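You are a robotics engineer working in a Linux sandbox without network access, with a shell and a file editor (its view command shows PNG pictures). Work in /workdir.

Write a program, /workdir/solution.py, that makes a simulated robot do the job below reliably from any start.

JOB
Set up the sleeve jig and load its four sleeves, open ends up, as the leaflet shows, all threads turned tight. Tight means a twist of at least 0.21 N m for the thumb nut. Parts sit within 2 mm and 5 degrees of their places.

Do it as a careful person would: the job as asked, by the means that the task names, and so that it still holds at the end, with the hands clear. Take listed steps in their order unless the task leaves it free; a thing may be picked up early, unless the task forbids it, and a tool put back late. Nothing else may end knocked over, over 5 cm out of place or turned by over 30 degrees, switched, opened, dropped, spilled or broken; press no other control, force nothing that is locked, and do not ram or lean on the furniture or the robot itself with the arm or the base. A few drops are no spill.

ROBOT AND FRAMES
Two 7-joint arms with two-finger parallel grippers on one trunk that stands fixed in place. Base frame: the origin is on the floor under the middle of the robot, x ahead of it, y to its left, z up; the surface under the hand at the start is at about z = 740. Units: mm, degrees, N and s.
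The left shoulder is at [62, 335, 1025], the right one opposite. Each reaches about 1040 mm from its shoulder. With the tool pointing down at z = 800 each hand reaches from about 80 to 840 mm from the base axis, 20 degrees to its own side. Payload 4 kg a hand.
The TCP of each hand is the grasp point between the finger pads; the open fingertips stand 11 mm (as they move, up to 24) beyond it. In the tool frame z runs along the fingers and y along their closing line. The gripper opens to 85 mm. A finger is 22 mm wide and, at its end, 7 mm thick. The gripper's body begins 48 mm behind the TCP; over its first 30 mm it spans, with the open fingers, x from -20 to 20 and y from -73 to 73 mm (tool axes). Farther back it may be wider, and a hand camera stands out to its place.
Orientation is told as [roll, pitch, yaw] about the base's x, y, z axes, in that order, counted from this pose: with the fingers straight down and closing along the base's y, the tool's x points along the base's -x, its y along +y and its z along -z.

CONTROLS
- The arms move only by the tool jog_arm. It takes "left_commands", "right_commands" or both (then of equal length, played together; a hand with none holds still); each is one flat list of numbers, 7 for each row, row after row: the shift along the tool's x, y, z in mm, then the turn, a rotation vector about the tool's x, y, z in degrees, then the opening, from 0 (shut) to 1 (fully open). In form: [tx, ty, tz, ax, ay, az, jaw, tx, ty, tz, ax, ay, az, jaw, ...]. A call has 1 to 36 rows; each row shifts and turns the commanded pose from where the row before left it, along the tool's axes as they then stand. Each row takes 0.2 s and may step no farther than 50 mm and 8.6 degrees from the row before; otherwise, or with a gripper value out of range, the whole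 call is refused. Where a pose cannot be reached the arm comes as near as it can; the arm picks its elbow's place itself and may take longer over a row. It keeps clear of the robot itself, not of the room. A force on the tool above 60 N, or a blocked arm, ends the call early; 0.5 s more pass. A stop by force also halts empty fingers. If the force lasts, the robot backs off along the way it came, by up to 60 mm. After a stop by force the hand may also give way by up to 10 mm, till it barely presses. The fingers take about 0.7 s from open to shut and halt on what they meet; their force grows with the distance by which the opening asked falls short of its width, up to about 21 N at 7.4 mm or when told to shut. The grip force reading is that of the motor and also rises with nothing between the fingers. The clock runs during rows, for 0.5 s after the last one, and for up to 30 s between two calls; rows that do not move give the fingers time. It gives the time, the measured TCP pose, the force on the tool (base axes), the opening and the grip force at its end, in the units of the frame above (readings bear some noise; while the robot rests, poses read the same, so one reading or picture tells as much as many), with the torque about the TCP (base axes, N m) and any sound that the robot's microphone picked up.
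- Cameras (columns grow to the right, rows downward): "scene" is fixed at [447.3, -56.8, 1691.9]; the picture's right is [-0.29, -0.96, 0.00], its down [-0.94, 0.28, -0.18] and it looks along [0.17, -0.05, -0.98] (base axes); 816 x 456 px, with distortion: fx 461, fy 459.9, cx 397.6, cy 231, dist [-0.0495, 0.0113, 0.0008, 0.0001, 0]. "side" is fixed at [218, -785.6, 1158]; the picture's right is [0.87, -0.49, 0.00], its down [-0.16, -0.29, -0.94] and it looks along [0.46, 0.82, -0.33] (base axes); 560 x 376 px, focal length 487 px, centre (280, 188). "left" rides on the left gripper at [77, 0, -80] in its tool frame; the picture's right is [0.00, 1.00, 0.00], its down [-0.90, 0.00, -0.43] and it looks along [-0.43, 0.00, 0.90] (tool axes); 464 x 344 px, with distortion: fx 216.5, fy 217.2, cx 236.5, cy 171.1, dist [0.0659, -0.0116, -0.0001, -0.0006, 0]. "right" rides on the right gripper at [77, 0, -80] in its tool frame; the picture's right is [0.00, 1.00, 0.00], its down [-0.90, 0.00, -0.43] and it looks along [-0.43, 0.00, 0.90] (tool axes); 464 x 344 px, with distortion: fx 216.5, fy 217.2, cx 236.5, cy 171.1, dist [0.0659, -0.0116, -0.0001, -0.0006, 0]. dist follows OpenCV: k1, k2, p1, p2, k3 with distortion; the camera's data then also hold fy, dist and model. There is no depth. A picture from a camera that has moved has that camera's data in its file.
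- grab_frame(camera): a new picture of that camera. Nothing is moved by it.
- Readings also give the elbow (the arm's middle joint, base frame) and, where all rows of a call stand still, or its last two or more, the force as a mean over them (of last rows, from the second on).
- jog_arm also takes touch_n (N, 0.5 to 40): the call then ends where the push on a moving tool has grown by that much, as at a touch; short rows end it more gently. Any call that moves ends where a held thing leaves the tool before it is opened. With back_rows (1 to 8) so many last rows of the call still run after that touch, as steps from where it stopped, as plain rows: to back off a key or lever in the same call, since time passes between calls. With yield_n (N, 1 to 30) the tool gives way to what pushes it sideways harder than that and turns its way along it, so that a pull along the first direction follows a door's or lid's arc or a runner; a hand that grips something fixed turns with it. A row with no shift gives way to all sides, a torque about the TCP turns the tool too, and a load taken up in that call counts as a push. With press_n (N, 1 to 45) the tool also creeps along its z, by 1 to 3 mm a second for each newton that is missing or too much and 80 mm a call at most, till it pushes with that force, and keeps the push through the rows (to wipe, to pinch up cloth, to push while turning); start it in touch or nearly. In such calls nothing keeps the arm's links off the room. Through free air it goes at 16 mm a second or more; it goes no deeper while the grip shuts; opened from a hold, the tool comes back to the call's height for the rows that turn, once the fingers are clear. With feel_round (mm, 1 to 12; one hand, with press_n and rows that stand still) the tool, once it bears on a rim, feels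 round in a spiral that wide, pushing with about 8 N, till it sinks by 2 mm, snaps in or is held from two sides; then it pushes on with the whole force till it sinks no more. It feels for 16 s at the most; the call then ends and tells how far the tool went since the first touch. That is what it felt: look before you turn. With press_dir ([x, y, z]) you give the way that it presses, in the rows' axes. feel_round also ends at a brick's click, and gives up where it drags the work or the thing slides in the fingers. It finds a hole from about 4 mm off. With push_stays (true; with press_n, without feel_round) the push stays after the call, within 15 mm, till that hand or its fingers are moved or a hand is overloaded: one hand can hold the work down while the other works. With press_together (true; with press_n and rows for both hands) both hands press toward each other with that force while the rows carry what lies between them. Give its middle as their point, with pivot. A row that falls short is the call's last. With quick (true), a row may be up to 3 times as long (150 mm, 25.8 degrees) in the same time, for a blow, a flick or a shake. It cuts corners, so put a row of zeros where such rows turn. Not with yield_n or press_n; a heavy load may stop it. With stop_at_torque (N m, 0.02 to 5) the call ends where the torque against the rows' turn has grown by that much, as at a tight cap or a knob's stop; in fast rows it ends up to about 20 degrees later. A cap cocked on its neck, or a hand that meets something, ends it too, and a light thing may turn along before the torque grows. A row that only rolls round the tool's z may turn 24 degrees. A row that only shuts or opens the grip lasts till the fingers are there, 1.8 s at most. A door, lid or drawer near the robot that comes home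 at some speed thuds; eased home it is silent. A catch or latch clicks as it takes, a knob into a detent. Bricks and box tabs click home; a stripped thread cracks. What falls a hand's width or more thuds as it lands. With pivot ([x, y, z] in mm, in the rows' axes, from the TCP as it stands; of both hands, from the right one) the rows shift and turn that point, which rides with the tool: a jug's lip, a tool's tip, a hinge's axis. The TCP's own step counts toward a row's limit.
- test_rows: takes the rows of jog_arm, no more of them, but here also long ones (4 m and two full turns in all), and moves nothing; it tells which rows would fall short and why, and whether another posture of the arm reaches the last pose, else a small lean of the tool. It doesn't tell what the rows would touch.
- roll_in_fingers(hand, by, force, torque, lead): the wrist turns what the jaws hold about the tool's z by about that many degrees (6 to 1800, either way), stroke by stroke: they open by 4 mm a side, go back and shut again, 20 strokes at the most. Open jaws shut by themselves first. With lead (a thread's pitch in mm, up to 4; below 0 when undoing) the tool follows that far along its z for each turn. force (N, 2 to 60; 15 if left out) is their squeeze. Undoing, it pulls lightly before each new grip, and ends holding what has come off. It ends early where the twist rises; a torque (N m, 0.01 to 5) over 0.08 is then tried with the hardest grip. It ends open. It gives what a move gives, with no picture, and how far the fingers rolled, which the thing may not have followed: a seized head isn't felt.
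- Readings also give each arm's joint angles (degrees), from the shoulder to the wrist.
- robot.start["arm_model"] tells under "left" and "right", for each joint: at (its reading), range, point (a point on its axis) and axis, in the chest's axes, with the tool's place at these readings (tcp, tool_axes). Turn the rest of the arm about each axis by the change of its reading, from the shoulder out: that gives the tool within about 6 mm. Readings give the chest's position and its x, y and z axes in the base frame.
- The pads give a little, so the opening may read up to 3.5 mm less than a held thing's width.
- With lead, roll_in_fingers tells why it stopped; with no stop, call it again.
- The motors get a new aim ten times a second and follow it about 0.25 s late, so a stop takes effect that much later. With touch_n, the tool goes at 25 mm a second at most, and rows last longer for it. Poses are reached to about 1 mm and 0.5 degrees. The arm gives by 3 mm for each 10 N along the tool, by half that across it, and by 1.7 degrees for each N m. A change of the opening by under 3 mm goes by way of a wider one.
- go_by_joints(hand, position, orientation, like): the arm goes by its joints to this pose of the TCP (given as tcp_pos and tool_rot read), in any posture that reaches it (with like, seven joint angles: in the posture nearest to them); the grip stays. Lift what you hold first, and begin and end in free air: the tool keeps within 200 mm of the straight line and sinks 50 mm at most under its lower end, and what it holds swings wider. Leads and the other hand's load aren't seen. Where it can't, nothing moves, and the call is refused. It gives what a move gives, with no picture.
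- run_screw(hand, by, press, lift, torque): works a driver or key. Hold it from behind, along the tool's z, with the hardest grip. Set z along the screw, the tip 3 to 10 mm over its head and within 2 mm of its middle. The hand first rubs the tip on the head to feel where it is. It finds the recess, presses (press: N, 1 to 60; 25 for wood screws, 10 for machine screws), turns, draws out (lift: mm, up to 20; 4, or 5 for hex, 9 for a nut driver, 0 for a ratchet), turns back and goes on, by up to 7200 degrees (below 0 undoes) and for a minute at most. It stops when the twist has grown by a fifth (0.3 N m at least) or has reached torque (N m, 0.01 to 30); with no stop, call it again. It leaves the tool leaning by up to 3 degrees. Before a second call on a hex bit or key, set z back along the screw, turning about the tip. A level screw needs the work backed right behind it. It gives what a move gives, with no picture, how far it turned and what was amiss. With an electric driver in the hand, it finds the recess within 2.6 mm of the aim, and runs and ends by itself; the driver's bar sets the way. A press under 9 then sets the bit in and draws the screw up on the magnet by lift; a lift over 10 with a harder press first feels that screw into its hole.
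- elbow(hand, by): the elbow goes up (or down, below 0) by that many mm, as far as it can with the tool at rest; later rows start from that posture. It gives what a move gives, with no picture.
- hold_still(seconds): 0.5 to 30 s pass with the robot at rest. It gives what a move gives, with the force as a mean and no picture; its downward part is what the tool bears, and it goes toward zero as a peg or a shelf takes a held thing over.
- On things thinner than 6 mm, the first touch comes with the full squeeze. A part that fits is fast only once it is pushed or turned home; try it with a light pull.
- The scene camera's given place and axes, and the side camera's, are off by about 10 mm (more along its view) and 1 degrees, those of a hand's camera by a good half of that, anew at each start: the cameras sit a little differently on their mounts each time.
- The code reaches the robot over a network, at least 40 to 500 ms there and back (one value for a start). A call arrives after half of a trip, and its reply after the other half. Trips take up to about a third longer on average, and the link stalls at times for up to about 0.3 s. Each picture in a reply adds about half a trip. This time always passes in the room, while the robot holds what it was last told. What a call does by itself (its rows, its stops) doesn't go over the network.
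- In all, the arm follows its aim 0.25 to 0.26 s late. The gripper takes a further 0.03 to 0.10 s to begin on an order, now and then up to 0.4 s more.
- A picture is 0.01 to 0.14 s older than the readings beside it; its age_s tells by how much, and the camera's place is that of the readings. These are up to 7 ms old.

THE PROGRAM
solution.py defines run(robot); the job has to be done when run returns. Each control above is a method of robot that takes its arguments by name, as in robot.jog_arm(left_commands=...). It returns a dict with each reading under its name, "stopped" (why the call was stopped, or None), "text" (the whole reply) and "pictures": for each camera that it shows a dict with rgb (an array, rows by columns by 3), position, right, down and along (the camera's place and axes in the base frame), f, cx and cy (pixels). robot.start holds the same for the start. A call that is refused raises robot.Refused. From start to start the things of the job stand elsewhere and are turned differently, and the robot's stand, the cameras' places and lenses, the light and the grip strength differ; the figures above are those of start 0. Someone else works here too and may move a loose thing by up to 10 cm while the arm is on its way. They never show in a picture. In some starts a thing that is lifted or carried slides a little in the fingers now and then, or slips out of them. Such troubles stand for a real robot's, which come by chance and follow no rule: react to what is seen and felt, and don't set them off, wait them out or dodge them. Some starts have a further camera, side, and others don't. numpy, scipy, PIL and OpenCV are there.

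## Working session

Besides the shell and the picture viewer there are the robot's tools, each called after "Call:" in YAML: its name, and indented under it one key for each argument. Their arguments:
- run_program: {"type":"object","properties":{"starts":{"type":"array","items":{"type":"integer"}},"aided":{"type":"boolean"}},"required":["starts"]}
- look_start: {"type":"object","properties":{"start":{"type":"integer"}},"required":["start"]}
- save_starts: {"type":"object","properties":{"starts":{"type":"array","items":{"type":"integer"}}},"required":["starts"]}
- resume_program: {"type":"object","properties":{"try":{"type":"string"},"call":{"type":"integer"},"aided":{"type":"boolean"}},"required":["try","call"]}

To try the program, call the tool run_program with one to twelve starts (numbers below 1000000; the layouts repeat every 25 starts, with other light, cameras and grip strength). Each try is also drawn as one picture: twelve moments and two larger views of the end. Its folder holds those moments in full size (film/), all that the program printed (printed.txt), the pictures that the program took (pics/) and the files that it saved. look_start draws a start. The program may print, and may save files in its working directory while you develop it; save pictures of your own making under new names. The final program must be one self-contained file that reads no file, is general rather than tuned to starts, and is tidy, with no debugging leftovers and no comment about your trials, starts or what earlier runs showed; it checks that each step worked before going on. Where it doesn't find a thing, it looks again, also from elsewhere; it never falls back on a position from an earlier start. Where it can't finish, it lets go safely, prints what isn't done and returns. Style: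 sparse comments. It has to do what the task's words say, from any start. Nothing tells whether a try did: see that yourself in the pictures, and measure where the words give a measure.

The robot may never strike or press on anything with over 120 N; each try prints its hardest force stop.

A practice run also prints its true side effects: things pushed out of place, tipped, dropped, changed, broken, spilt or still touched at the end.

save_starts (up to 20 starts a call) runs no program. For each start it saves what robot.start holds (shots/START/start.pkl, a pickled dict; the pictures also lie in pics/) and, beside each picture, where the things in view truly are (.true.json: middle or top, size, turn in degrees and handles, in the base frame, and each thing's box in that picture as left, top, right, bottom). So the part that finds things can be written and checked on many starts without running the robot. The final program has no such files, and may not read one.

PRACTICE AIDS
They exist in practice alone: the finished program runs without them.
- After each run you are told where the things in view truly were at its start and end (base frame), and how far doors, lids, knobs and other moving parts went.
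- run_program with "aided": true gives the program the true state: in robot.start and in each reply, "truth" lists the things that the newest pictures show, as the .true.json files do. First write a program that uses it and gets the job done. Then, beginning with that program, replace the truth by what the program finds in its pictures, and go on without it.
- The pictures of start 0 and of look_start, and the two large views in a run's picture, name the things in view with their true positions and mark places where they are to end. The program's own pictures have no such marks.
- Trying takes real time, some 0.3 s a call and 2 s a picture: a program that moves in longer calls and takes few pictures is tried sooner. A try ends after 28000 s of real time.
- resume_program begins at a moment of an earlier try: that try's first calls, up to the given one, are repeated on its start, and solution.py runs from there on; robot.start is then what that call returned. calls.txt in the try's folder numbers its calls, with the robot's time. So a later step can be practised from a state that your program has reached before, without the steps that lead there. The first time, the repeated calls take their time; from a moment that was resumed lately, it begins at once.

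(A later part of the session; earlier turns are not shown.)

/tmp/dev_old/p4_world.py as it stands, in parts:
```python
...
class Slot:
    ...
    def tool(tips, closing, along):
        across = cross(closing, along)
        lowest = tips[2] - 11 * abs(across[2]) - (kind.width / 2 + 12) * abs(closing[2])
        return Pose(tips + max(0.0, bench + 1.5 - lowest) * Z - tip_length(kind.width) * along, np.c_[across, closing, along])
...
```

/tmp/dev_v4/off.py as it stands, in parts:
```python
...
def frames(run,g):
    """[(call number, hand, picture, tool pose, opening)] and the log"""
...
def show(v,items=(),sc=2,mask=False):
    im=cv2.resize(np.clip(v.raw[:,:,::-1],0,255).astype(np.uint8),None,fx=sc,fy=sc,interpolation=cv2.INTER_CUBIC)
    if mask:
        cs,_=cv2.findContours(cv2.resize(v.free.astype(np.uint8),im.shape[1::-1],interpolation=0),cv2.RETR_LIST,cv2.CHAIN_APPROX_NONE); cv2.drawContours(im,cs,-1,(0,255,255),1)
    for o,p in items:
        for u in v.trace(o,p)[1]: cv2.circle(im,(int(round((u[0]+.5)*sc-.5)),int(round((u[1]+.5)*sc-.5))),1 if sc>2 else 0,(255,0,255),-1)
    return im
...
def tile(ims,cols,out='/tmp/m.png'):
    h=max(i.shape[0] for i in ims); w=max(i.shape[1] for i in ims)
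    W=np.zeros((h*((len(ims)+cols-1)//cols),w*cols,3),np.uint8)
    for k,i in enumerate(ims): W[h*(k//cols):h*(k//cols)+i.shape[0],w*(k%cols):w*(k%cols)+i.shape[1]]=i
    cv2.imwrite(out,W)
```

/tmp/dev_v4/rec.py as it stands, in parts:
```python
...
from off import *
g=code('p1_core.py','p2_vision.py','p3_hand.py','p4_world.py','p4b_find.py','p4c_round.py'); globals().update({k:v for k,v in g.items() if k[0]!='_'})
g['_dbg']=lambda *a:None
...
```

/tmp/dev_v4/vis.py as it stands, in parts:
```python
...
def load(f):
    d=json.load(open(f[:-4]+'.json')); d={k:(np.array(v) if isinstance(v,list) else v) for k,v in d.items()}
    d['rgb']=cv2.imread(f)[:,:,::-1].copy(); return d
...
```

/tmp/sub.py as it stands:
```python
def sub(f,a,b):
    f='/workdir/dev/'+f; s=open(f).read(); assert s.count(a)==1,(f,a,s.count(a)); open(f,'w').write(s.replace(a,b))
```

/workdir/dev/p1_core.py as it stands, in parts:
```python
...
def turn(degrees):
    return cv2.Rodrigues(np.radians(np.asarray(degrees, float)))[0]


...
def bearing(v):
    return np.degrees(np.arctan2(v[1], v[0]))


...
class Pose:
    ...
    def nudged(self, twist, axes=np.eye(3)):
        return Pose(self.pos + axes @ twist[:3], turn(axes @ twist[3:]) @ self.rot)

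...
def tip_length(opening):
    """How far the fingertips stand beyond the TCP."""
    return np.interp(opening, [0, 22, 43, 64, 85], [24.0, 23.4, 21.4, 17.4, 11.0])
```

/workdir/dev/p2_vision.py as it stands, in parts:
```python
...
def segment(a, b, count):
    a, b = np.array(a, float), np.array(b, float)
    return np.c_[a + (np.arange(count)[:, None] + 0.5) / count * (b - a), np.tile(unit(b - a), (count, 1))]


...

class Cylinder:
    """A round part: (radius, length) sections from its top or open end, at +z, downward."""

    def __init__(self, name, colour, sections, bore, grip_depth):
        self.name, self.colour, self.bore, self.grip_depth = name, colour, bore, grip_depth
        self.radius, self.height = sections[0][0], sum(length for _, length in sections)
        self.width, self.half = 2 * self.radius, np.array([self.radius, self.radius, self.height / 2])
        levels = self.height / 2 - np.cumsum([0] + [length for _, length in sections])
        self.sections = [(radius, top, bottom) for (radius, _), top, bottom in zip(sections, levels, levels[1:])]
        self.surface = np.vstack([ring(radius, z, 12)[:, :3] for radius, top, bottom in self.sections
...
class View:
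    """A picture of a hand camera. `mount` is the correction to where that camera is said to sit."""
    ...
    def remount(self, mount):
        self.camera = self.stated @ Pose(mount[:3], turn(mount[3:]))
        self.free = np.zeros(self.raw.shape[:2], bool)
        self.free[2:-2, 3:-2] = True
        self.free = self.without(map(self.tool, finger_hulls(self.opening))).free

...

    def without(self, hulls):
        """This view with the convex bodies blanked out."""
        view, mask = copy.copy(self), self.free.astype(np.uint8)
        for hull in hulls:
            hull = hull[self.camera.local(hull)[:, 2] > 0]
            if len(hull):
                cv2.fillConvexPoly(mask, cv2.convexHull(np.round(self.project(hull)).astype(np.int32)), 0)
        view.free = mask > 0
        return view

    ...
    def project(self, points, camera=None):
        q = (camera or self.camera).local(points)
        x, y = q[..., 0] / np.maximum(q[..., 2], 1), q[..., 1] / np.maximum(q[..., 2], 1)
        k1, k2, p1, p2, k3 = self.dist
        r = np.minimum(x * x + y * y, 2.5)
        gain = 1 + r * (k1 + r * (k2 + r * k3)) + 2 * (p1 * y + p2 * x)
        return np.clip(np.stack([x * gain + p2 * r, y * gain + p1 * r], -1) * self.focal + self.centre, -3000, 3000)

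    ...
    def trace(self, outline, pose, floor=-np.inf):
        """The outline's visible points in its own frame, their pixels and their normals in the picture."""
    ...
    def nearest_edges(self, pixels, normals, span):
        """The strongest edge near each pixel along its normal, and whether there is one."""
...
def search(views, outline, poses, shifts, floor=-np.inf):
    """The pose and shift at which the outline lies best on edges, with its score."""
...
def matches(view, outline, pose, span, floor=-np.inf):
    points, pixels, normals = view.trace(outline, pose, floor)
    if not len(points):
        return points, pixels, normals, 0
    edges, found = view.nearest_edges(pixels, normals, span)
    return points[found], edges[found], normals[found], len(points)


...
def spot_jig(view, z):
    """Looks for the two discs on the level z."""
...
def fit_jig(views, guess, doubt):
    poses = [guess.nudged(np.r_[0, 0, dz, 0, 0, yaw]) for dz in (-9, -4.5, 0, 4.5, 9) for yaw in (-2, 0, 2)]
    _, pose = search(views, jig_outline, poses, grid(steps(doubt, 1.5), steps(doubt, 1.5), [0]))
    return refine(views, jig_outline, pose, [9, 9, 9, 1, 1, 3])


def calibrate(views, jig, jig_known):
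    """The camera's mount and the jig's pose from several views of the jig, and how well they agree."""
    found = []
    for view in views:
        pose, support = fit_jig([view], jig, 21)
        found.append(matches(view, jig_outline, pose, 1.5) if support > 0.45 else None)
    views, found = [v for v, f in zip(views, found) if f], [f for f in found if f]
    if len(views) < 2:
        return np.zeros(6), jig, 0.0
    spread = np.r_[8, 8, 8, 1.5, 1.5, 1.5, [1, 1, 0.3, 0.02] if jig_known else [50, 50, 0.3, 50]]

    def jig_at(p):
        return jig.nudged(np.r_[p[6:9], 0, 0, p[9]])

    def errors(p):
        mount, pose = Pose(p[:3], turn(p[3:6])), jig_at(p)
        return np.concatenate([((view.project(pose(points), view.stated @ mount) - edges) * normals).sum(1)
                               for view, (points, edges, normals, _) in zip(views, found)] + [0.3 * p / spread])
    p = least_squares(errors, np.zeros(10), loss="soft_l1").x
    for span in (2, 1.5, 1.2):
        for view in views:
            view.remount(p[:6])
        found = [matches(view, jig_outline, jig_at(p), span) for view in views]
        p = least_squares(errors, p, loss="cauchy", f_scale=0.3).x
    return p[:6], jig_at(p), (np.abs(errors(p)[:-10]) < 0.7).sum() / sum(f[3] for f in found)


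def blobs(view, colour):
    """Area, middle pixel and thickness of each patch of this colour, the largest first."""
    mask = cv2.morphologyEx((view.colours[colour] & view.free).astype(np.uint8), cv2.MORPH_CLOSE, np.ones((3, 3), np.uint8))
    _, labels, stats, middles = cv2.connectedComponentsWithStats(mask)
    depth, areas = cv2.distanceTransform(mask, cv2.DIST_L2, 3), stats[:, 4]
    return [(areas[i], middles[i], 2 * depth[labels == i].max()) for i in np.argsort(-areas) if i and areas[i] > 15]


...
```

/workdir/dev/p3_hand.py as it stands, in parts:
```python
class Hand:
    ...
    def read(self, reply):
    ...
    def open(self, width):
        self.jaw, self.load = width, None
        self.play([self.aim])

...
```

View /tmp/m.png

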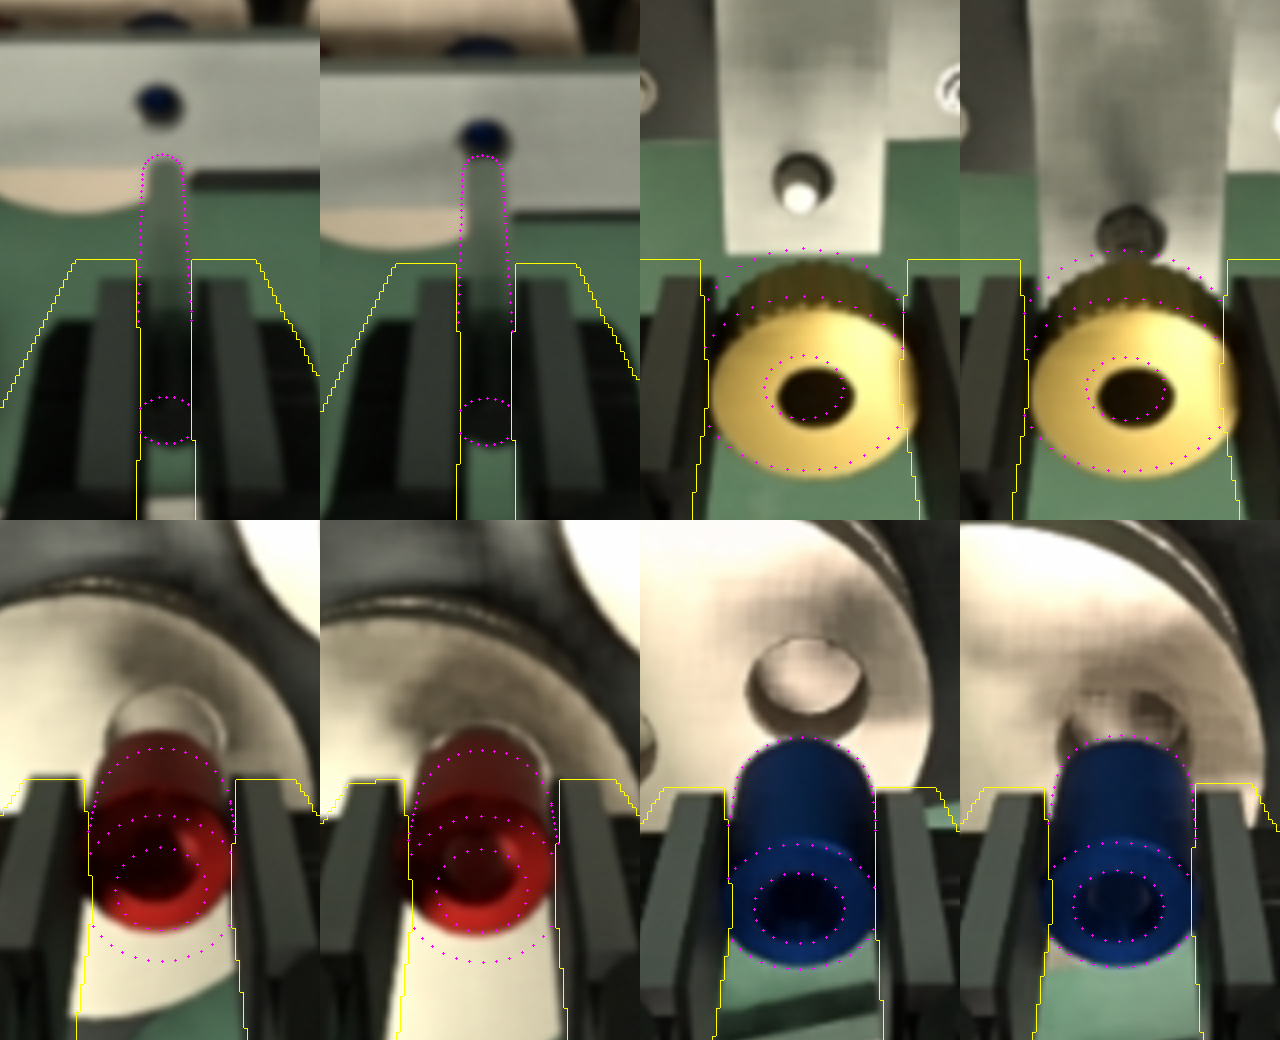

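```bash
cd /workdir; for r in runs/01[34]*; do echo $r; grep "calibrated" $r/printed.txt | cut -c1-120; done; python3 - <<'E'
import sys,glob,json,re,numpy as np
for r in sorted(glob.glob('/workdir/runs/01[34]*')):
    L=open(r+'/printed.txt').read(); hand=None; E={'left':[],'right':[]}
    for l in L.split('\n'):
        m=re.search(r'grip plan (\w+)',l)
        if m: hand=m[1]
        m=re.search(r'(examined|held) (\w+ nest|thumb nut).*truth-est \[(.*?)\]',l)
        if m: E[hand].append(np.array(m[3].split(),float))
    print(r[-11:],{h:(len(e),np.round(np.abs(e).max(0),1).tolist()) for h,e in E.items() if e})
E
```

```text
runs/013_start31
[13 29] calibrated right [-0.2 -1.3  3.5  0.1  0.9 -0.5] [654.4 -69.1 784.9] 0.07 0.62
[19 51] calibrated right [ 0.  -0.8  3.   0.2  0.8 -0.4] [654.4 -69.2 785.1] -0.1 0.64
[30 86] calibrated left [3.  0.  2.9 0.8 0.3 0.3] [653.5 -69.2 784. ] -0.09 0.82
runs/013_start43
[13 27] calibrated right [-3.1  2.6 -7.9 -0.3  0.  -0.1] [ 605.4 -170.1  784.8] 0.03 0.61
[19 48] calibrated right [-3.3  2.6 -7.9 -0.3  0.1 -0.1] [ 605.6 -170.2  784.8] -0.03 0.63
[30 81] calibrated left [ 5.5 -2.7  3.5  0.4  0.5  0.5] [ 606.3 -169.7  784.7] -0.08 0.76
runs/013_start44
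[13 28] calibrated right [ 0.6 -1.9 -5.5 -0.9  0.4  0.2] [ 655.  -170.1  785.3] -0.01 0.8
[24 60] calibrated left [-6.5  1.8  4.4 -0.3 -0.1  0.3] [ 655.6 -170.2  785. ] -0.01 0.89
runs/013_start49
[13 27] calibrated right [-2.4  4.1 -2.6 -0.5  0.   0.3] [ 554.7 -120.   785. ] -0.0 0.84
[24 57] calibrated left [-0.8  4.8 -4.8  1.1  0.1 -0. ] [ 555.  -119.5  784.1] -0.01 0.78
runs/014_start27
[13 28] calibrated right [-2.4 -0.1  8.5 -0.4 -0.  -0.2] [ 554.8 -219.3  785.3] -0.03 0.59
[19 49] calibrated right [-2.  -0.2  8.5 -0.4 -0.1 -0.3] [ 554.8 -219.4  785.4] 0.02 0.61
[30 83] calibrated left [-1.2 -1.9  9.4 -0.2  0.   0.7] [ 554.3 -218.5  785.1] -0.1 0.86
runs/014_start28
[13 31] calibrated right [-0.2  6.1 -4.9  0.   0.5  0.2] [ 655.3 -169.9  786. ] -0.16 0.76
[24 64] calibrated left [-1.8 -4.1  3.4 -0.1  0.4  0.1] [ 656.2 -169.1  784.5] -0.04 0.76
runs/014_start32
[13 31] calibrated right [-3.   5.4 -0.9 -0.1 -0.  -0.4] [ 554.4 -170.3  784.9] 0.14 0.62
[19 54] calibrated right [-3.   5.6 -1.  -0.1 -0.  -0.4] [ 554.4 -170.3  784.9] 0.06 0.65
[30 91] calibrated left [-3.2  1.1  0.5 -0.4 -0.3 -0. ] [ 553.9 -170.7  784.5] -0.08 0.87
runs/014_start34
[13 28] calibrated right [ 1.8 -0.9 -7.7  0.1 -0.4  0.2] [ 605.3 -120.   784.8] 0.0 0.69
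[24 58] calibrated left [-2.  -2.6 -5.7  0.4 -0.4  0.1] [ 605.6 -120.3  784.9] -0.01 0.86
runs/014_start36
[13 26] calibrated right [  6.9  -5.8 -12.4   0.6   0.   -0.5] [604.4 -19.3 785.1] -0.03 0.73
[24 56] calibrated left [-2.3  2.2  4.9  0.4 -0.4  0. ] [603.6 -19.1 784.2] -0.03 0.87
runs/014_start37
[13 27] calibrated right [-2.6  6.9 -3.6 -0.2  0.4  0. ] [ 605.2 -120.2  784.3] 0.1 0.64
[24 57] calibrated left [-1.3  5.6  7.4  0.3  0.2 -0.6] [ 605.5 -121.2  783.8] 0.11 0.68
runs/014_start38
[13 29] calibrated right [ 4.   6.  -1.8  0.1 -0.3  0.2] [ 605.3 -220.4  785.8] -0.08 0.69
[24 60] calibrated left [ 2.4  5.5  2.2  0.3 -0.3  0.6] [ 606.7 -220.6  783.6] -0.08 0.77
runs/014_start40
[13 26] calibrated right [ 0.1  3.3  4.6 -0.  -0.3  0.3] [604.3 -69.6 785.3] 0.15 0.77
[24 56] calibrated left [-0.3  3.7  1.9 -0.2  0.2  0.1] [603.4 -69.9 785. ] -0.09 0.82
runs/014_start42
[13 32] calibrated right [-0.7  5.2  4.3  0.2  0.3  0.4] [ 605.3 -169.6  785.2] -0.06 0.81
[24 66] calibrated left [ 5.  -0.2  6.1  0.5 -0.5  0.1] [ 605.5 -168.8  785.2] -0.05 0.82
runs/014_start45
[13 27] calibrated right [ 3.5  3.8  1.2 -0.1 -0.4 -0.2] [ 604.6 -170.6  785.1] 0.07 0.62
[19 48] calibrated right [ 3.7  4.   1.  -0.1 -0.5 -0.2] [ 604.7 -170.7  785.3] 0.0 0.65
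[30 81] calibrated left [ 1.4 -0.4 -0.4 -0.1 -0.3  0.3] [ 604.8 -171.6  784.6] -0.0 0.68
runs/014_start46
[13 29] calibrated right [-5.   0.6  8.4 -1.3  0.6  0.1] [ 555.8 -169.7  785.2] 0.13 0.77
[24 60] calibrated left [ 3.7  2.2 -4.  -0.3  0.2 -0.3] [ 556.6 -169.2  784.1] 0.05 0.84
runs/014_start48
[13 30] calibrated right [-6.4 -2.1 -4.9  0.2 -0.2 -0.6] [554.6 -69.8 784.9] 0.14 0.65
[24 61] calibrated left [ 4.4 -3.2 -0.4 -0.2  0.5  0.3] [554.1 -69.9 783.8] 0.13 0.86
013_start31 {'left': (11, [2.1, 1.2, 0.8]), 'right': (2, [0.9, 0.8, 0.2])}
013_start43 {'left': (5, [1.7, 0.3, 0.2]), 'right': (9, [1.5, 1.2, 1.1])}
013_start44 {'left': (5, [1.5, 0.6, 0.4]), 'right': (10, [0.7, 1.3, 0.5])}
013_start49 {'left': (8, [1.1, 1.2, 0.4]), 'right': (5, [0.5, 0.4, 0.4])}
014_start27 {'left': (4, [0.4, 2.1, 0.4]), 'right': (9, [0.9, 0.7, 0.7])}
014_start28 {'left': (3, [1.0, 0.7, 1.0]), 'right': (10, [1.6, 1.4, 1.7])}
014_start32 {'left': (6, [1.4, 1.6, 0.2]), 'right': (8, [0.8, 0.6, 0.2])}
014_start34 {'left': (10, [1.7, 0.9, 0.6]), 'right': (4, [0.4, 0.6, 0.8])}
014_start36 {'left': (10, [1.8, 1.3, 0.5]), 'right': (14, [0.9, 2.4, 1.1])}
014_start37 {'left': (7, [0.9, 1.0, 0.8]), 'right': (6, [0.7, 1.1, 1.0])}
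014_start38 {'left': (9, [2.6, 1.2, 7.8]), 'right': (4, [1.2, 0.8, 1.4])}
014_start40 {'left': (7, [2.0, 0.8, 1.3]), 'right': (16, [1.7, 0.5, 1.0])}
014_start42 {'left': (6, [1.4, 1.5, 0.3]), 'right': (6, [1.1, 0.8, 0.5])}
014_start45 {'left': (5, [0.9, 2.1, 0.4]), 'right': (4, [0.8, 1.5, 0.5])}
014_start46 {'left': (4, [1.9, 0.9, 0.3]), 'right': (8, [1.1, 0.4, 0.3])}
014_start48 {'left': (6, [1.3, 0.7, 0.5])}
```

```bash
cd /workdir; cat > /tmp/t67.py <<'E'
"""collect calibration views"""
exec(open('/workdir/dev/rec.py').read())
out={}
for run in sys.argv[1:]:
    fr,log=frames(run,g); L=open(f'/workdir/runs/{run}/printed.txt').read()
    for h in ('right','left'):
        ms=list(re.finditer(r'\[(\d+) \d+\] calibrated %s \[(.*?)\] \[(.*?)\] (\S+)'%h,L))
        if not ms: continue
        n=int(ms[0][1])
        out[run,h]=dict(frames=[(f[2],(f[3].pos,f[3].rot),f[4]) for f in fr if f[1]==h and f[0]<=n],mount=np.array(ms[-1][2].split(),float),jig=np.array(ms[-1][3].split(),float),yaw=float(ms[-1][4]))
pickle.dump(out,open('/tmp/cal.pkl','wb')); print(len(out))
E
python3 /tmp/t67.py $(ls runs | grep -E '^01[0-4]')
cat > /tmp/t68.py <<'E'
exec(open('/workdir/dev/rec.py').read())
C=pickle.load(open('/tmp/cal.pkl','rb'))
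def fo(o):
    def outline(eye):
        h=o/2; t=tip_length(o); P=[]
        for s in (1,-1):
            P+=[segment((11,s*h,t),(11,s*(h+7),t),6),segment((11,s*h,t),(-11,s*h,t),12),segment((-11,s*h,t),(-11,s*h,t-36),16),segment((11,s*h,t),(11,s*h,t-36),16),segment((11,s*(h+7),t),(11,s*(h+7),t-36),16)]
        return np.vstack(P)
    return outline
ims=[]
for key in [('014_start49','x'),('013_start44','right'),('013_start49','right'),('014_start38','left'),('014_start36','left')][1:]:
    c=C[key]; pic,tool,o=c['frames'][0]; v=View(pic,c['mount'],Pose(*tool),o); v.free[:]=True; print(o)
    im=show(v,[(fo(o),v.tool)],sc=5)
    ims.append(np.hstack([im[190*5:290*5,90*5:170*5],im[190*5:290*5,300*5:380*5]]))
tile(ims,2)
E
python3 /tmp/t68.py
```

```text
44
85.2
85.3
85.3
85.3
```

View /tmp/m.png

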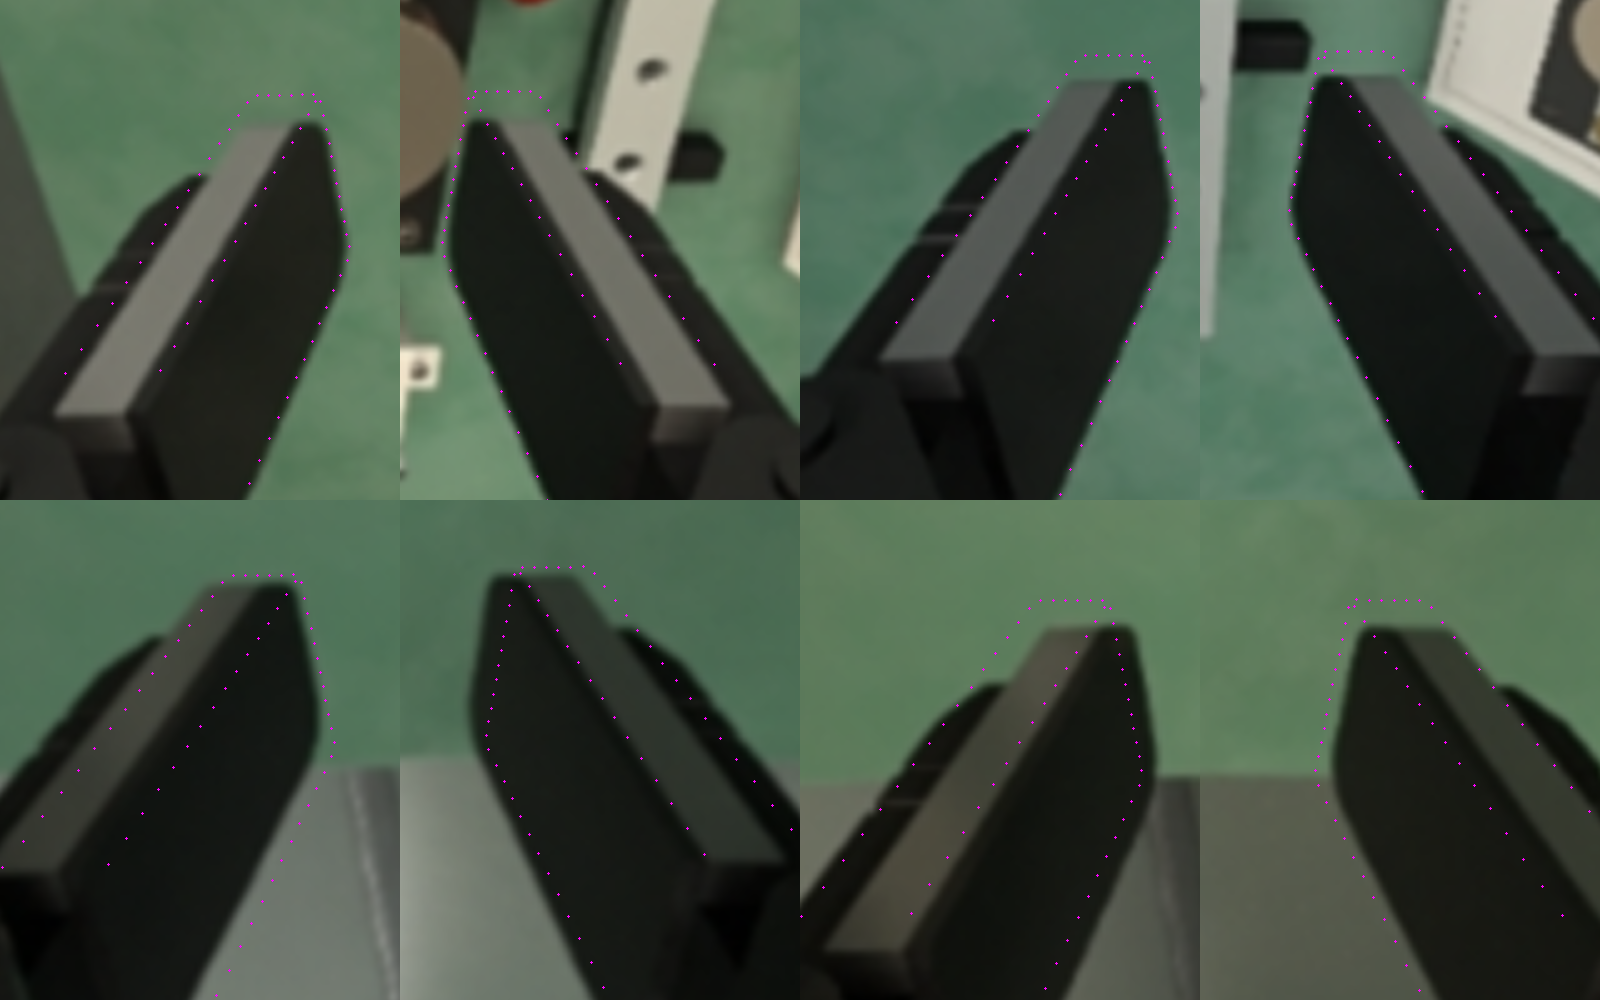

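```bash
cd /workdir; cat > /tmp/t69.py <<'E'
exec(open('/workdir/dev/rec.py').read())
C=pickle.load(open('/tmp/cal.pkl','rb'))
def model(q):
    za,zb,xc,h=q; P=[]
    for s in (1,-1):
        P+=[segment((11,s*(h+1),za),(11,s*(h+5.5),za),5),segment((8,s*h,zb),(-7,s*h,zb),8),segment((xc,s*h,4),(xc,s*h,-26),10)]
    return np.vstack(P)
V={}
for key,c in C.items():
    V[key]=[View(pic,c['mount'],Pose(*tool),o) for pic,tool,o in c['frames']]
    for v in V[key]: v.free=np.ones_like(v.free); v.colours=v.field=v.light=None
q=np.array([8.5,9,-11,42.5])
for it in range(2):
    D=[]
    for key,vs in V.items():
        M=model(q); R=[]
        for v in vs:
            pts,px,nm=v.trace(lambda e:M,v.tool); e,f=v.nearest_edges(px,nm,5); R.append(np.where(f,((e-px)*nm).sum(1),np.nan))
        r=np.nanmedian(R,0); D.append((key,vs[0],px+nm*r[:,None],nm,r))
    def err(q): return np.concatenate([np.nan_to_num(((v.project(v.tool(model(q)[:,:3]))-e)*nm).sum(1)) for _,v,e,nm,_ in D]+[[5*(q[3]-42.5)]])
    q=least_squares(err,q,loss='soft_l1').x; print(q)
for key,v,e,nm,r in D: print(key,np.array([np.nanmean(x) for x in np.split(r,[5,13,23,28,36])]),np.array([np.nanstd(x) for x in np.split(r,[5,13,23,28,36])]).max().round(2))
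E
python3 /tmp/t69.py
```

```text
[  7.33  10.41 -10.7   42.35]
[  7.19  10.5  -10.69  42.35]
('010_start5', 'right') [-0.23 -0.49 -0.41  0.34 -0.17  0.19] 0.24
('010_start5', 'left') [ 2.23 -1.4  -0.65 -2.34  0.79 -0.66] 1.79
('010_start8', 'right') [ 0.78 -1.11 -0.15 -0.89 -0.32 -1.36] 0.3
('010_start8', 'left') [-1.43  0.57 -0.35  1.01  1.9   2.06] 0.73
('011_start16', 'right') [-0.45  0.93  1.13  0.36  0.25  0.26] 0.47
('011_start16', 'left') [-1.17 -1.37 -1.12  0.99 -1.4  -1.71] 0.32
('011_start33', 'right') [-0.19  1.28  1.37  0.26  1.35  0.3 ] 0.99
('011_start33', 'left') [-1.63 -0.27 -1.76  2.07  0.39  2.06] 0.63
('012_start41', 'right') [ 0.37 -0.08 -0.03 -0.3  -0.54 -0.92] 0.3
('012_start41', 'left') [-1.65  1.09  0.83  1.36  1.44  1.72] 0.84
('012_start58', 'right') [-0.63 -0.37 -0.75 -0.28 -0.74 -0.61] 0.29
('012_start58', 'left') [ 0.47 -1.   -0.41 -0.74 -0.69 -1.9 ] 0.39
('013_start31', 'right') [ 0.17 -0.84 -0.45 -0.04 -0.73 -1.27] 0.74
('013_start31', 'left') [-1.9   0.23  1.64  1.89  2.05  2.55] 0.81
('013_start43', 'right') [-0.15 -0.27  0.82 -0.    1.21  0.86] 0.6
('013_start43', 'left') [-0.86 -1.63 -1.53  0.6  -0.62 -1.56] 0.65
('013_start44', 'right') [-0.6   0.59  0.07  0.63 -0.25  0.14] 0.31
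('013_start44', 'left') [ 1.08 -0.76 -0.71 -0.84 -0.71 -0.76] 0.51
('013_start49', 'right') [-0.51 -0.03 -0.33  0.56 -0.55 -0.34] 0.2
('013_start49', 'left') [-1.18 -0.53 -1.73  1.9   0.5   1.35] 0.42
('014_start27', 'right') [-0.1   1.56  2.12  0.63  1.14  1.16] 0.38
('014_start27', 'left') [-2.53  1.55 -0.33  1.85  0.46  0.74] 0.89
('014_start28', 'right') [-1.93  1.18 -0.09  1.56 -0.73  0.48] 0.31
('014_start28', 'left') [-1.4  -2.22 -3.21  1.62 -1.34 -0.54] 1.38
('014_start32', 'right') [-0.94  0.69  0.21  1.54  0.17  0.76] 0.53
('014_start32', 'left') [ 1.    0.83  1.3  -2.28  1.48 -0.09] 0.52
('014_start34', 'right') [ 0.39 -0.38 -0.02 -0.05  0.6  -0.25] 0.4
('014_start34', 'left') [ 0.34 -0.73 -0.95 -0.07 -0.53 -0.53] 0.34
('014_start36', 'right') [-0.11 -0.48 -0.01 -0.24 -0.4  -1.34] 0.6
('014_start36', 'left') [-0.82  2.16  2.76  1.02  2.62  2.14] 0.79
('014_start37', 'right') [ 1.03 -1.47 -0.43 -0.98  0.82 -0.3 ] 0.41
('014_start37', 'left') [ 0.92 -1.12  2.   -2.13  2.49  0.44] 1.95
('014_start38', 'right') [-1.15  1.52  0.79  2.19  0.84  1.18] 0.87
('014_start38', 'left') [ 2.5  -2.79 -1.28 -2.31  0.47 -2.34] 1.14
('014_start40', 'right') [-0.   -0.07 -0.15  0.62 -0.63  0.05] 0.56
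('014_start40', 'left') [ 0.78  0.77  0.97 -1.25  1.4   1.21] 0.55
('014_start42', 'right') [-0.19  0.58  0.85  0.26  0.97  0.39] 0.63
('014_start42', 'left') [-1.54 -0.82 -1.97  1.49 -0.98  0.52] 0.31
('014_start45', 'right') [-2.46 -0.58 -1.37  2.23 -1.37 -0.24] 0.49
('014_start45', 'left') [ 0.18 -0.36  1.28 -0.62  1.19 -0.05] 0.72
('014_start46', 'right') [ 0.01  0.1   1.7  -0.55  1.07  1.02] 1.05
('014_start46', 'left') [-0.93 -0.84 -2.94  1.54 -1.02 -0.74] 2.04
('014_start48', 'right') [ 0.23 -0.46 -0.24  0.2  -0.27 -0.22] 0.13
('014_start48', 'left') [ 0.2   1.08  1.06 -0.39  1.82  2.28] 0.55/tmp/t69.py:19: RuntimeWarning: All-NaN slice encountered
  r=np.nanmedian(R,0); D.append((key,vs[0],px+nm*r[:,None],nm,r))
```

```bash
cd /workdir; python3 - <<'E'
exec(open('/tmp/sub.py').read())
sub('p2_vision.py','''class Cylinder:
''','''def fingertip_outline(eye):
    """The edges of the wide open fingers that the hand's camera sees against the scene, in the tool frame."""
    edges = [((11, 43.5, 7.2), (11, 48, 7.2), 5), ((8, 42.35, 10.5), (-7, 42.35, 10.5), 8), ((-10.7, 42.35, 4), (-10.7, 42.35, -26), 10)]
    return np.vstack([segment(np.multiply(a, flip), np.multiply(b, flip), count) for a, b, count in edges for flip in (1, [1, -1, 1])])


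class Cylinder:
''')
sub('p2_vision.py','''    def without(self, hulls):
''','''    def with_fingers(self):
        view = copy.copy(self)
        view.free = np.ones_like(self.free)
        return view

    def without(self, hulls):
''')
s=open('/workdir/dev/p2_vision.py').read()
a=s.index('def calibrate('); b=s.index('def blobs(')
s=s[:a]+'''def calibrate(views, jig, jig_known):
    """The camera's mount and the jig's pose from several views of the jig and the open fingers, and how well they agree."""
    fits = [(view, *fit_jig([view], jig, 21)) for view in views]
    found = [(view, None, *matches(view, jig_outline, pose, 1.5)) for view, pose, support in fits if support > 0.45]
    views = [view for view, *_ in found]
    if len(views) < 2:
        return np.zeros(6), jig, 0.0
    spread = np.r_[8, 8, 8, 1.5, 1.5, 1.5, [1, 1, 0.3, 0.02] if jig_known else [50, 50, 0.3, 50]]

    def jig_at(p):
        return jig.nudged(np.r_[p[6:9], 0, 0, p[9]])

    def errors(p):
        mount, pose = Pose(p[:3], turn(p[3:6])), jig_at(p)
        return np.concatenate([((view.project((frame or pose)(points), view.stated @ mount) - edges) * normals).sum(1)
                               for view, frame, points, edges, normals, _ in found] + [0.3 * p / spread])
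    p = least_squares(errors, np.zeros(10), loss="soft_l1").x
    for span, finger_span, scale in ((2, 7, 1.5), (2.5, 4, 0.8), (2, 2, 0.4), (1.5, 1.5, 0.3), (1.2, 1.2, 0.3)):
        for view in views:
            view.remount(p[:6])
        found = [(view, None, *matches(view, jig_outline, jig_at(p), span)) for view in views]
        found += [(view, view.tool, *matches(view.with_fingers(), fingertip_outline, view.tool, finger_span)) for view in views]
        p = least_squares(errors, p, loss="cauchy", f_scale=scale).x
    return p[:6], jig_at(p), (np.abs(errors(p)[:-10]) < 0.7).sum() / sum(count for *_, count in found)


'''+s[b:]
open('/workdir/dev/p2_vision.py','w').write(s)
E
cat > /tmp/t70.py <<'E'
exec(open('/workdir/dev/rec.py').read())
C=pickle.load(open('/tmp/cal.pkl','rb')); part=int(sys.argv[1]); out={}
for run in sorted({k[0] for k in C})[part::2]:
    jig=None
    for h in ('right','left'):
        c=C[run,h]; V=[View(pic,np.zeros(6),Pose(*tool),o) for pic,tool,o in c['frames']]
        if h=='right': jig=spot_jig(V[0],785) or Pose(c['jig'])
        m,j,a=calibrate(V,jig,h=='left')
        if h=='right': jig=j
        true=np.r_[np.round((c['jig'][:2]-[5,30])/50)*50+[5,30],785]
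        r=[]
        for v in V:
            pts,e,nm,_=matches(v.with_fingers(),fingertip_outline,v.tool,2); r.append(((v.project(v.tool(pts))-e)*nm).sum(1))
        print(run,h[0],'dm',m-c['mount'],'jig old',c['jig']-true,c['yaw'],'new',j.pos-true,round(bearing(j.rot[:,0]),2),round(a,2),'fing',round(np.median(np.abs(np.concatenate(r))),2),flush=True)
        out[run,h]=(m,j.pos,j.rot)
pickle.dump(out,open(f'/tmp/newcal{part}.pkl','wb'))
E
python3 /tmp/t70.py 0 > /tmp/a1.txt & python3 /tmp/t70.py 1 > /tmp/a2.txt; wait; sort /tmp/a1.txt /tmp/a2.txt
```

```text
010_start5 l dm [ 0.31  1.18 -0.6   0.2  -0.04 -0.04] jig old [ 0.1 -1.2 -0.6] -0.05 new [-0.08 -1.02  0.1 ] 0.02 0.71 fing 0.46
010_start5 r dm [ 0.15 -0.06 -0.07 -0.04  0.   -0.  ] jig old [-0.2 -0.5  0. ] 0.04 new [-0.25 -0.46  0.01] 0.03 0.74 fing 0.37
010_start8 l dm [-1.13 -0.95 -0.28 -0.31  0.24  0.04] jig old [-0.6  1.5 -0.7] 0.03 new [-0.63  1.59 -0.56] 0.03 0.78 fing 0.39
010_start8 r dm [ 0.35  0.44 -0.28  0.04 -0.03 -0.05] jig old [-0.3  0.9 -0.3] 0.04 new [-0.38  0.92  0.02] 0.04 0.77 fing 0.62
011_start16 l dm [ 1.63 -0.34  0.18 -0.05 -0.34 -0.06] jig old [ 1.   0.8 -0.1] -0.05 new [ 1.03  0.73 -0.3 ] -0.05 0.83 fing 0.42
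011_start16 r dm [-0.48  0.03  0.48  0.02  0.08  0.07] jig old [0.1 0.1 0.2] -0.06 new [ 0.17  0.19 -0.07] -0.07 0.77 fing 0.45
011_start33 l dm [-1.05 -1.58 -0.15 -0.41  0.34 -0.41] jig old [ 0.6  1.5 -0.7] -0.11 new [ 0.55  1.5  -0.69] 0.4 0.71 fing 0.74
011_start33 r dm [-0.73  0.55 -0.11  0.11  0.09  0.2 ] jig old [0.7 0.8 0.3] -0.19 new [0.64 0.8  0.42] -0.39 0.63 fing 0.43
012_start41 l dm [-1.7  -1.13 -0.1  -0.28  0.35  0.03] jig old [-1.5  0.5 -0.6] -0.13 new [-1.36  0.46 -0.69] -0.11 0.72 fing 0.45
012_start41 r dm [ 0.2   0.15 -0.01 -0.01 -0.05 -0.07] jig old [-1.   0.2  0.2] -0.13 new [-0.97  0.19  0.18] -0.09 0.72 fing 0.42
012_start58 l dm [ 1.17  0.6   0.46  0.16 -0.26 -0.08] jig old [-0.1 -1.2 -0.1] -0.1 new [-0.   -1.27 -0.45] -0.09 0.8 fing 0.52
012_start58 r dm [ 0.59 -0.17  0.07 -0.08 -0.14 -0.13] jig old [-0.2 -0.6  0.1] -0.09 new [-0.22 -0.59  0.13] 0.06 0.75 fing 0.46
013_start31 l dm [-1.69 -0.78  0.22 -0.12  0.45  0.02] jig old [-1.5  0.8 -1. ] -0.09 new [-1.3   0.8  -1.44] -0.04 0.7 fing 0.66
013_start31 r dm [ 0.6   0.21 -0.03  0.02 -0.08  0.  ] jig old [-0.6  0.8  0.1] -0.1 new [-0.69  0.8   0.32] -0.04 0.6 fing 0.31
013_start43 l dm [ 0.51 -0.14  0.32  0.03 -0.15 -0.03] jig old [ 1.3  0.3 -0.3] -0.08 new [ 1.39  0.11 -0.61] -0.12 0.69 fing 0.44
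013_start43 r dm [ 0.01  0.33 -0.3   0.08 -0.03  0.13] jig old [ 0.6 -0.2 -0.2] -0.03 new [ 0.33 -0.14  0.08] -0.13 0.58 fing 0.56
013_start44 l dm [-0.16  0.56 -0.55  0.06  0.03  0.04] jig old [ 0.6 -0.2  0. ] -0.01 new [ 0.45 -0.04  0.56] -0.03 0.82 fing 0.74
013_start44 r dm [-0.44 -0.2   0.45 -0.    0.11 -0.01] jig old [ 0.  -0.1  0.3] -0.01 new [ 0.16 -0.03 -0.04] -0.02 0.77 fing 0.34
013_start49 l dm [-0.44 -1.43 -0.23 -0.38  0.1  -0.05] jig old [ 0.   0.5 -0.9] -0.01 new [-0.03  0.6  -0.82] 0.06 0.71 fing 0.44
013_start49 r dm [ 0.09 -0.12  0.21  0.01  0.01 -0.03] jig old [-0.3  0.   0. ] -0.0 new [-0.2   0.05 -0.2 ] 0.07 0.84 fing 0.2
014_start27 l dm [-1.32 -1.64  0.41 -0.38  0.39 -0.25] jig old [-0.7  1.5  0.1] -0.1 new [-0.63  1.33 -0.33] 0.23 0.77 fing 0.27
014_start27 r dm [-0.99 -0.04  0.41 -0.02  0.19  0.18] jig old [-0.2  0.6  0.4] 0.02 new [-0.15  0.76 -0.01] -0.14 0.57 fing 0.34
014_start28 l dm [ 1.97 -1.39 -0.16 -0.36 -0.44 -0.02] jig old [ 1.2  0.9 -0.5] -0.04 new [ 1.13  1.09 -0.4 ] -0.1 0.66 fing 0.25
014_start28 r dm [-0.32 -0.65  0.65 -0.04  0.1  -0.05] jig old [0.3 0.1 1. ] -0.16 new [0.4  0.13 0.5 ] -0.11 0.71 fing 0.43
014_start32 l dm [-1.33  1.75 -0.05  0.37  0.3  -0.18] jig old [-1.1 -0.7 -0.5] -0.08 new [-1.07 -0.73 -0.18] 0.08 0.77 fing 0.34
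014_start32 r dm [-0.21 -0.38  0.29 -0.01 -0.01  0.  ] jig old [-0.6 -0.3 -0.1] 0.06 new [-0.61 -0.25 -0.29] 0.09 0.63 fing 0.22
014_start34 l dm [ 0.87  0.1  -0.1   0.04 -0.22  0.01] jig old [ 0.6 -0.3 -0.1] -0.01 new [ 0.47 -0.28  0.04] -0.07 0.8 fing 0.52
014_start34 r dm [-0.03  0.3  -0.32  0.01  0.    0.04] jig old [ 0.3  0.  -0.2] 0.0 new [ 0.15 -0.03  0.07] -0.08 0.67 fing 0.28
014_start36 l dm [-2.54 -0.49 -0.42 -0.16  0.59  0.09] jig old [-1.4  0.9 -0.8] -0.03 new [-1.41  0.99 -0.6 ] 0.01 0.79 fing 0.36
014_start36 r dm [ 0.66  0.22 -0.16  0.07 -0.08 -0.04] jig old [-0.6  0.7  0.1] -0.03 new [-0.64  0.7   0.28] 0.02 0.68 fing 0.46
014_start37 l dm [-0.47  0.93 -0.53  0.12  0.04  0.06] jig old [ 0.5 -1.2 -1.2] 0.11 new [ 0.37 -1.01 -0.62] 0.0 0.63 fing 0.36
014_start37 r dm [ 0.64  0.39 -0.91 -0.04 -0.15  0.07] jig old [ 0.2 -0.2 -0.7] 0.1 new [ 0.02 -0.35  0.04] -0.0 0.64 fing 0.31
014_start38 l dm [ 1.48  1.18 -1.05  0.11 -0.35 -0.13] jig old [ 1.7 -0.6 -1.4] -0.08 new [ 1.3  -0.25 -0.26] 0.04 0.69 fing 0.25
014_start38 r dm [-1.21 -0.5   0.53 -0.03  0.23  0.15] jig old [ 0.3 -0.4  0.8] -0.08 new [ 0.47 -0.28  0.25] -0.2 0.65 fing 0.27
014_start40 l dm [-0.86  0.32 -1.28 -0.1   0.22 -0.22] jig old [-1.6  0.1  0. ] -0.09 new [-1.96  0.37  1.08] 0.14 0.77 fing 0.4
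014_start40 r dm [-0.03 -0.08  0.02 -0.03  0.02  0.02] jig old [-0.7  0.4  0.3] 0.15 new [-0.67  0.42  0.28] 0.15 0.74 fing 0.48
014_start42 l dm [ 0.83 -0.51 -0.01 -0.08 -0.18 -0.01] jig old [0.5 1.2 0.2] -0.05 new [0.42 1.21 0.17] -0.07 0.73 fing 0.5
014_start42 r dm [-0.41  0.17  0.16  0.    0.08  0.11] jig old [0.3 0.4 0.2] -0.06 new [0.34 0.45 0.06] -0.11 0.78 fing 0.41
014_start45 l dm [-0.37  1.03 -0.35  0.15  0.05  0.03] jig old [-0.2 -1.6 -0.4] -0.0 new [-0.34 -1.44  0.11] -0.05 0.62 fing 0.21
014_start45 r dm [ 0.58 -1.05  0.36 -0.14 -0.09 -0.18] jig old [-0.3 -0.7  0.3] 0.0 new [-0.32 -0.61 -0.13] 0.19 0.57 fing 0.38
014_start46 l dm [ 2.06 -1.24 -0.16 -0.27 -0.47  0.06] jig old [ 1.6  0.8 -0.9] 0.05 new [ 1.56  0.9  -0.88] -0.12 0.74 fing 0.36
014_start46 r dm [-0.61  0.38 -0.18  0.06  0.16  0.27] jig old [0.8 0.3 0.2] 0.13 new [0.71 0.27 0.33] -0.13 0.73 fing 0.41
014_start48 l dm [-2.    0.19 -0.37  0.05  0.47  0.07] jig old [-0.9  0.1 -1.2] 0.13 new [-0.9   0.15 -0.96] 0.12 0.78 fing 0.46
014_start48 r dm [ 0.19  0.11 -0.16  0.03  0.    0.03] jig old [-0.4  0.2 -0.1] 0.14 new [-0.45  0.13  0.06] 0.12 0.65 fing 0.18
```

```bash
cd /workdir; python3 - <<'E'
s=open('/workdir/dev/p2_vision.py').read()
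a=s.index('def calibrate('); b=s.index('def blobs(')
s=s[:a]+'''def calibrate(views, jig, jig_known):
    """The camera's mount and the jig's pose from several views of the jig and the open fingers, and how well they agree."""
    fits = [(view, *fit_jig([view], jig, 21)) for view in views]
    views = [view for view, _, support in fits if support > 0.45]
    discs, fingers = [matches(view, jig_outline, pose, 1.5) for view, pose, support in fits if support > 0.45], []
    if len(views) < 2:
        return np.zeros(6), jig, 0.0
    spread = np.r_[8, 8, 8, 1.5, 1.5, 1.5, [1, 1, 0.3, 0.02] if jig_known else [50, 50, 0.3, 50]]

    def jig_at(p):
        return jig.nudged(np.r_[p[6:9], 0, 0, p[9]])

    def misfit(p, found, frames):
        mount = Pose(p[:3], turn(p[3:6]))
        return np.concatenate([[]] + [((view.project(frame(points), view.stated @ mount) - edges) * normals).sum(1)
                                      for view, frame, (points, edges, normals, _) in zip(views, frames, found)])

    def errors(p):
        return np.r_[misfit(p, discs, [jig_at(p)] * len(views)), 0.3 * p / spread,
                     FW * misfit(p, fingers, [view.tool for view in views])]
    p = least_squares(errors, np.zeros(10), loss="soft_l1").x
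    for span, finger_span, scale in ((2, 7, 0.8), (2, 4, 0.5), (1.5, 2.5, 0.3), (1.2, 2, 0.3)):
        for view in views:
            view.remount(p[:6])
        discs = [matches(view, jig_outline, jig_at(p), span) for view in views]
        fingers = [matches(view.with_fingers(), fingertip_outline, view.tool, finger_span) for view in views]
        p = least_squares(errors, p, loss="cauchy", f_scale=scale).x
    return p[:6], jig_at(p), (np.abs(misfit(p, discs, [jig_at(p)] * len(views))) < 0.7).sum() / sum(f[3] for f in discs)


'''+s[b:]
open('/workdir/dev/p2_vision.py','w').write(s)
E
sed -i 's/^C=pickle.load(open(.\/tmp\/cal.pkl.,.rb.)); part/g["FW"]=float(sys.argv[2]); C=pickle.load(open("\/tmp\/cal.pkl","rb")); part/' /tmp/t70.py
cat > /tmp/t71.py <<'E'
import re,numpy as np
np.set_printoptions(precision=2,suppress=True)
for h in 'lr':
    R=[]
    for l in open('/tmp/a1.txt').readlines()+open('/tmp/a2.txt').readlines():
        if l.split()[1]==h:
            a=re.findall(r'\[(.*?)\]',l); t=l.split()
            R.append(np.r_[np.array(a[1].split(),float),float(re.search(r'\] (\S+) new',l)[1]),np.array(a[2].split(),float),float(t[-4]),float(t[-3]),float(t[-1])])
    R=np.array(R); print(h,'old rms',np.sqrt((R[:,:4]**2).mean(0)),'new',np.sqrt((R[:,4:8]**2).mean(0)),'max yaw',np.abs(R[:,7]).max(),'agree min',R[:,8].min(),'fing',R[:,9].mean().round(2),R[:,9].max())
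E
for w in 0.2 0.4; do python3 /tmp/t70.py 0 $w > /tmp/a1.txt & python3 /tmp/t70.py 1 $w > /tmp/a2.txt; wait; echo $w; python3 /tmp/t71.py; cp /tmp/newcal0.pkl /tmp/newcal0_$w.pkl; cp /tmp/newcal1.pkl /tmp/newcal1_$w.pkl; done
```

```text
0.2
l old rms [1.02 0.96 0.7  0.08] new [1.02 0.9  0.64 0.09] max yaw 0.15 agree min 0.67 fing 0.82 1.15
r old rms [0.48 0.47 0.37 0.09] new [0.48 0.48 0.23 0.11] max yaw 0.28 agree min 0.58 fing 0.49 0.75
0.4
l old rms [1.02 0.96 0.7  0.08] new [1.   0.91 0.63 0.08] max yaw 0.15 agree min 0.67 fing 0.65 1.0
r old rms [0.48 0.47 0.37 0.09] new [0.47 0.48 0.2  0.12] max yaw 0.31 agree min 0.59 fing 0.45 0.66
```

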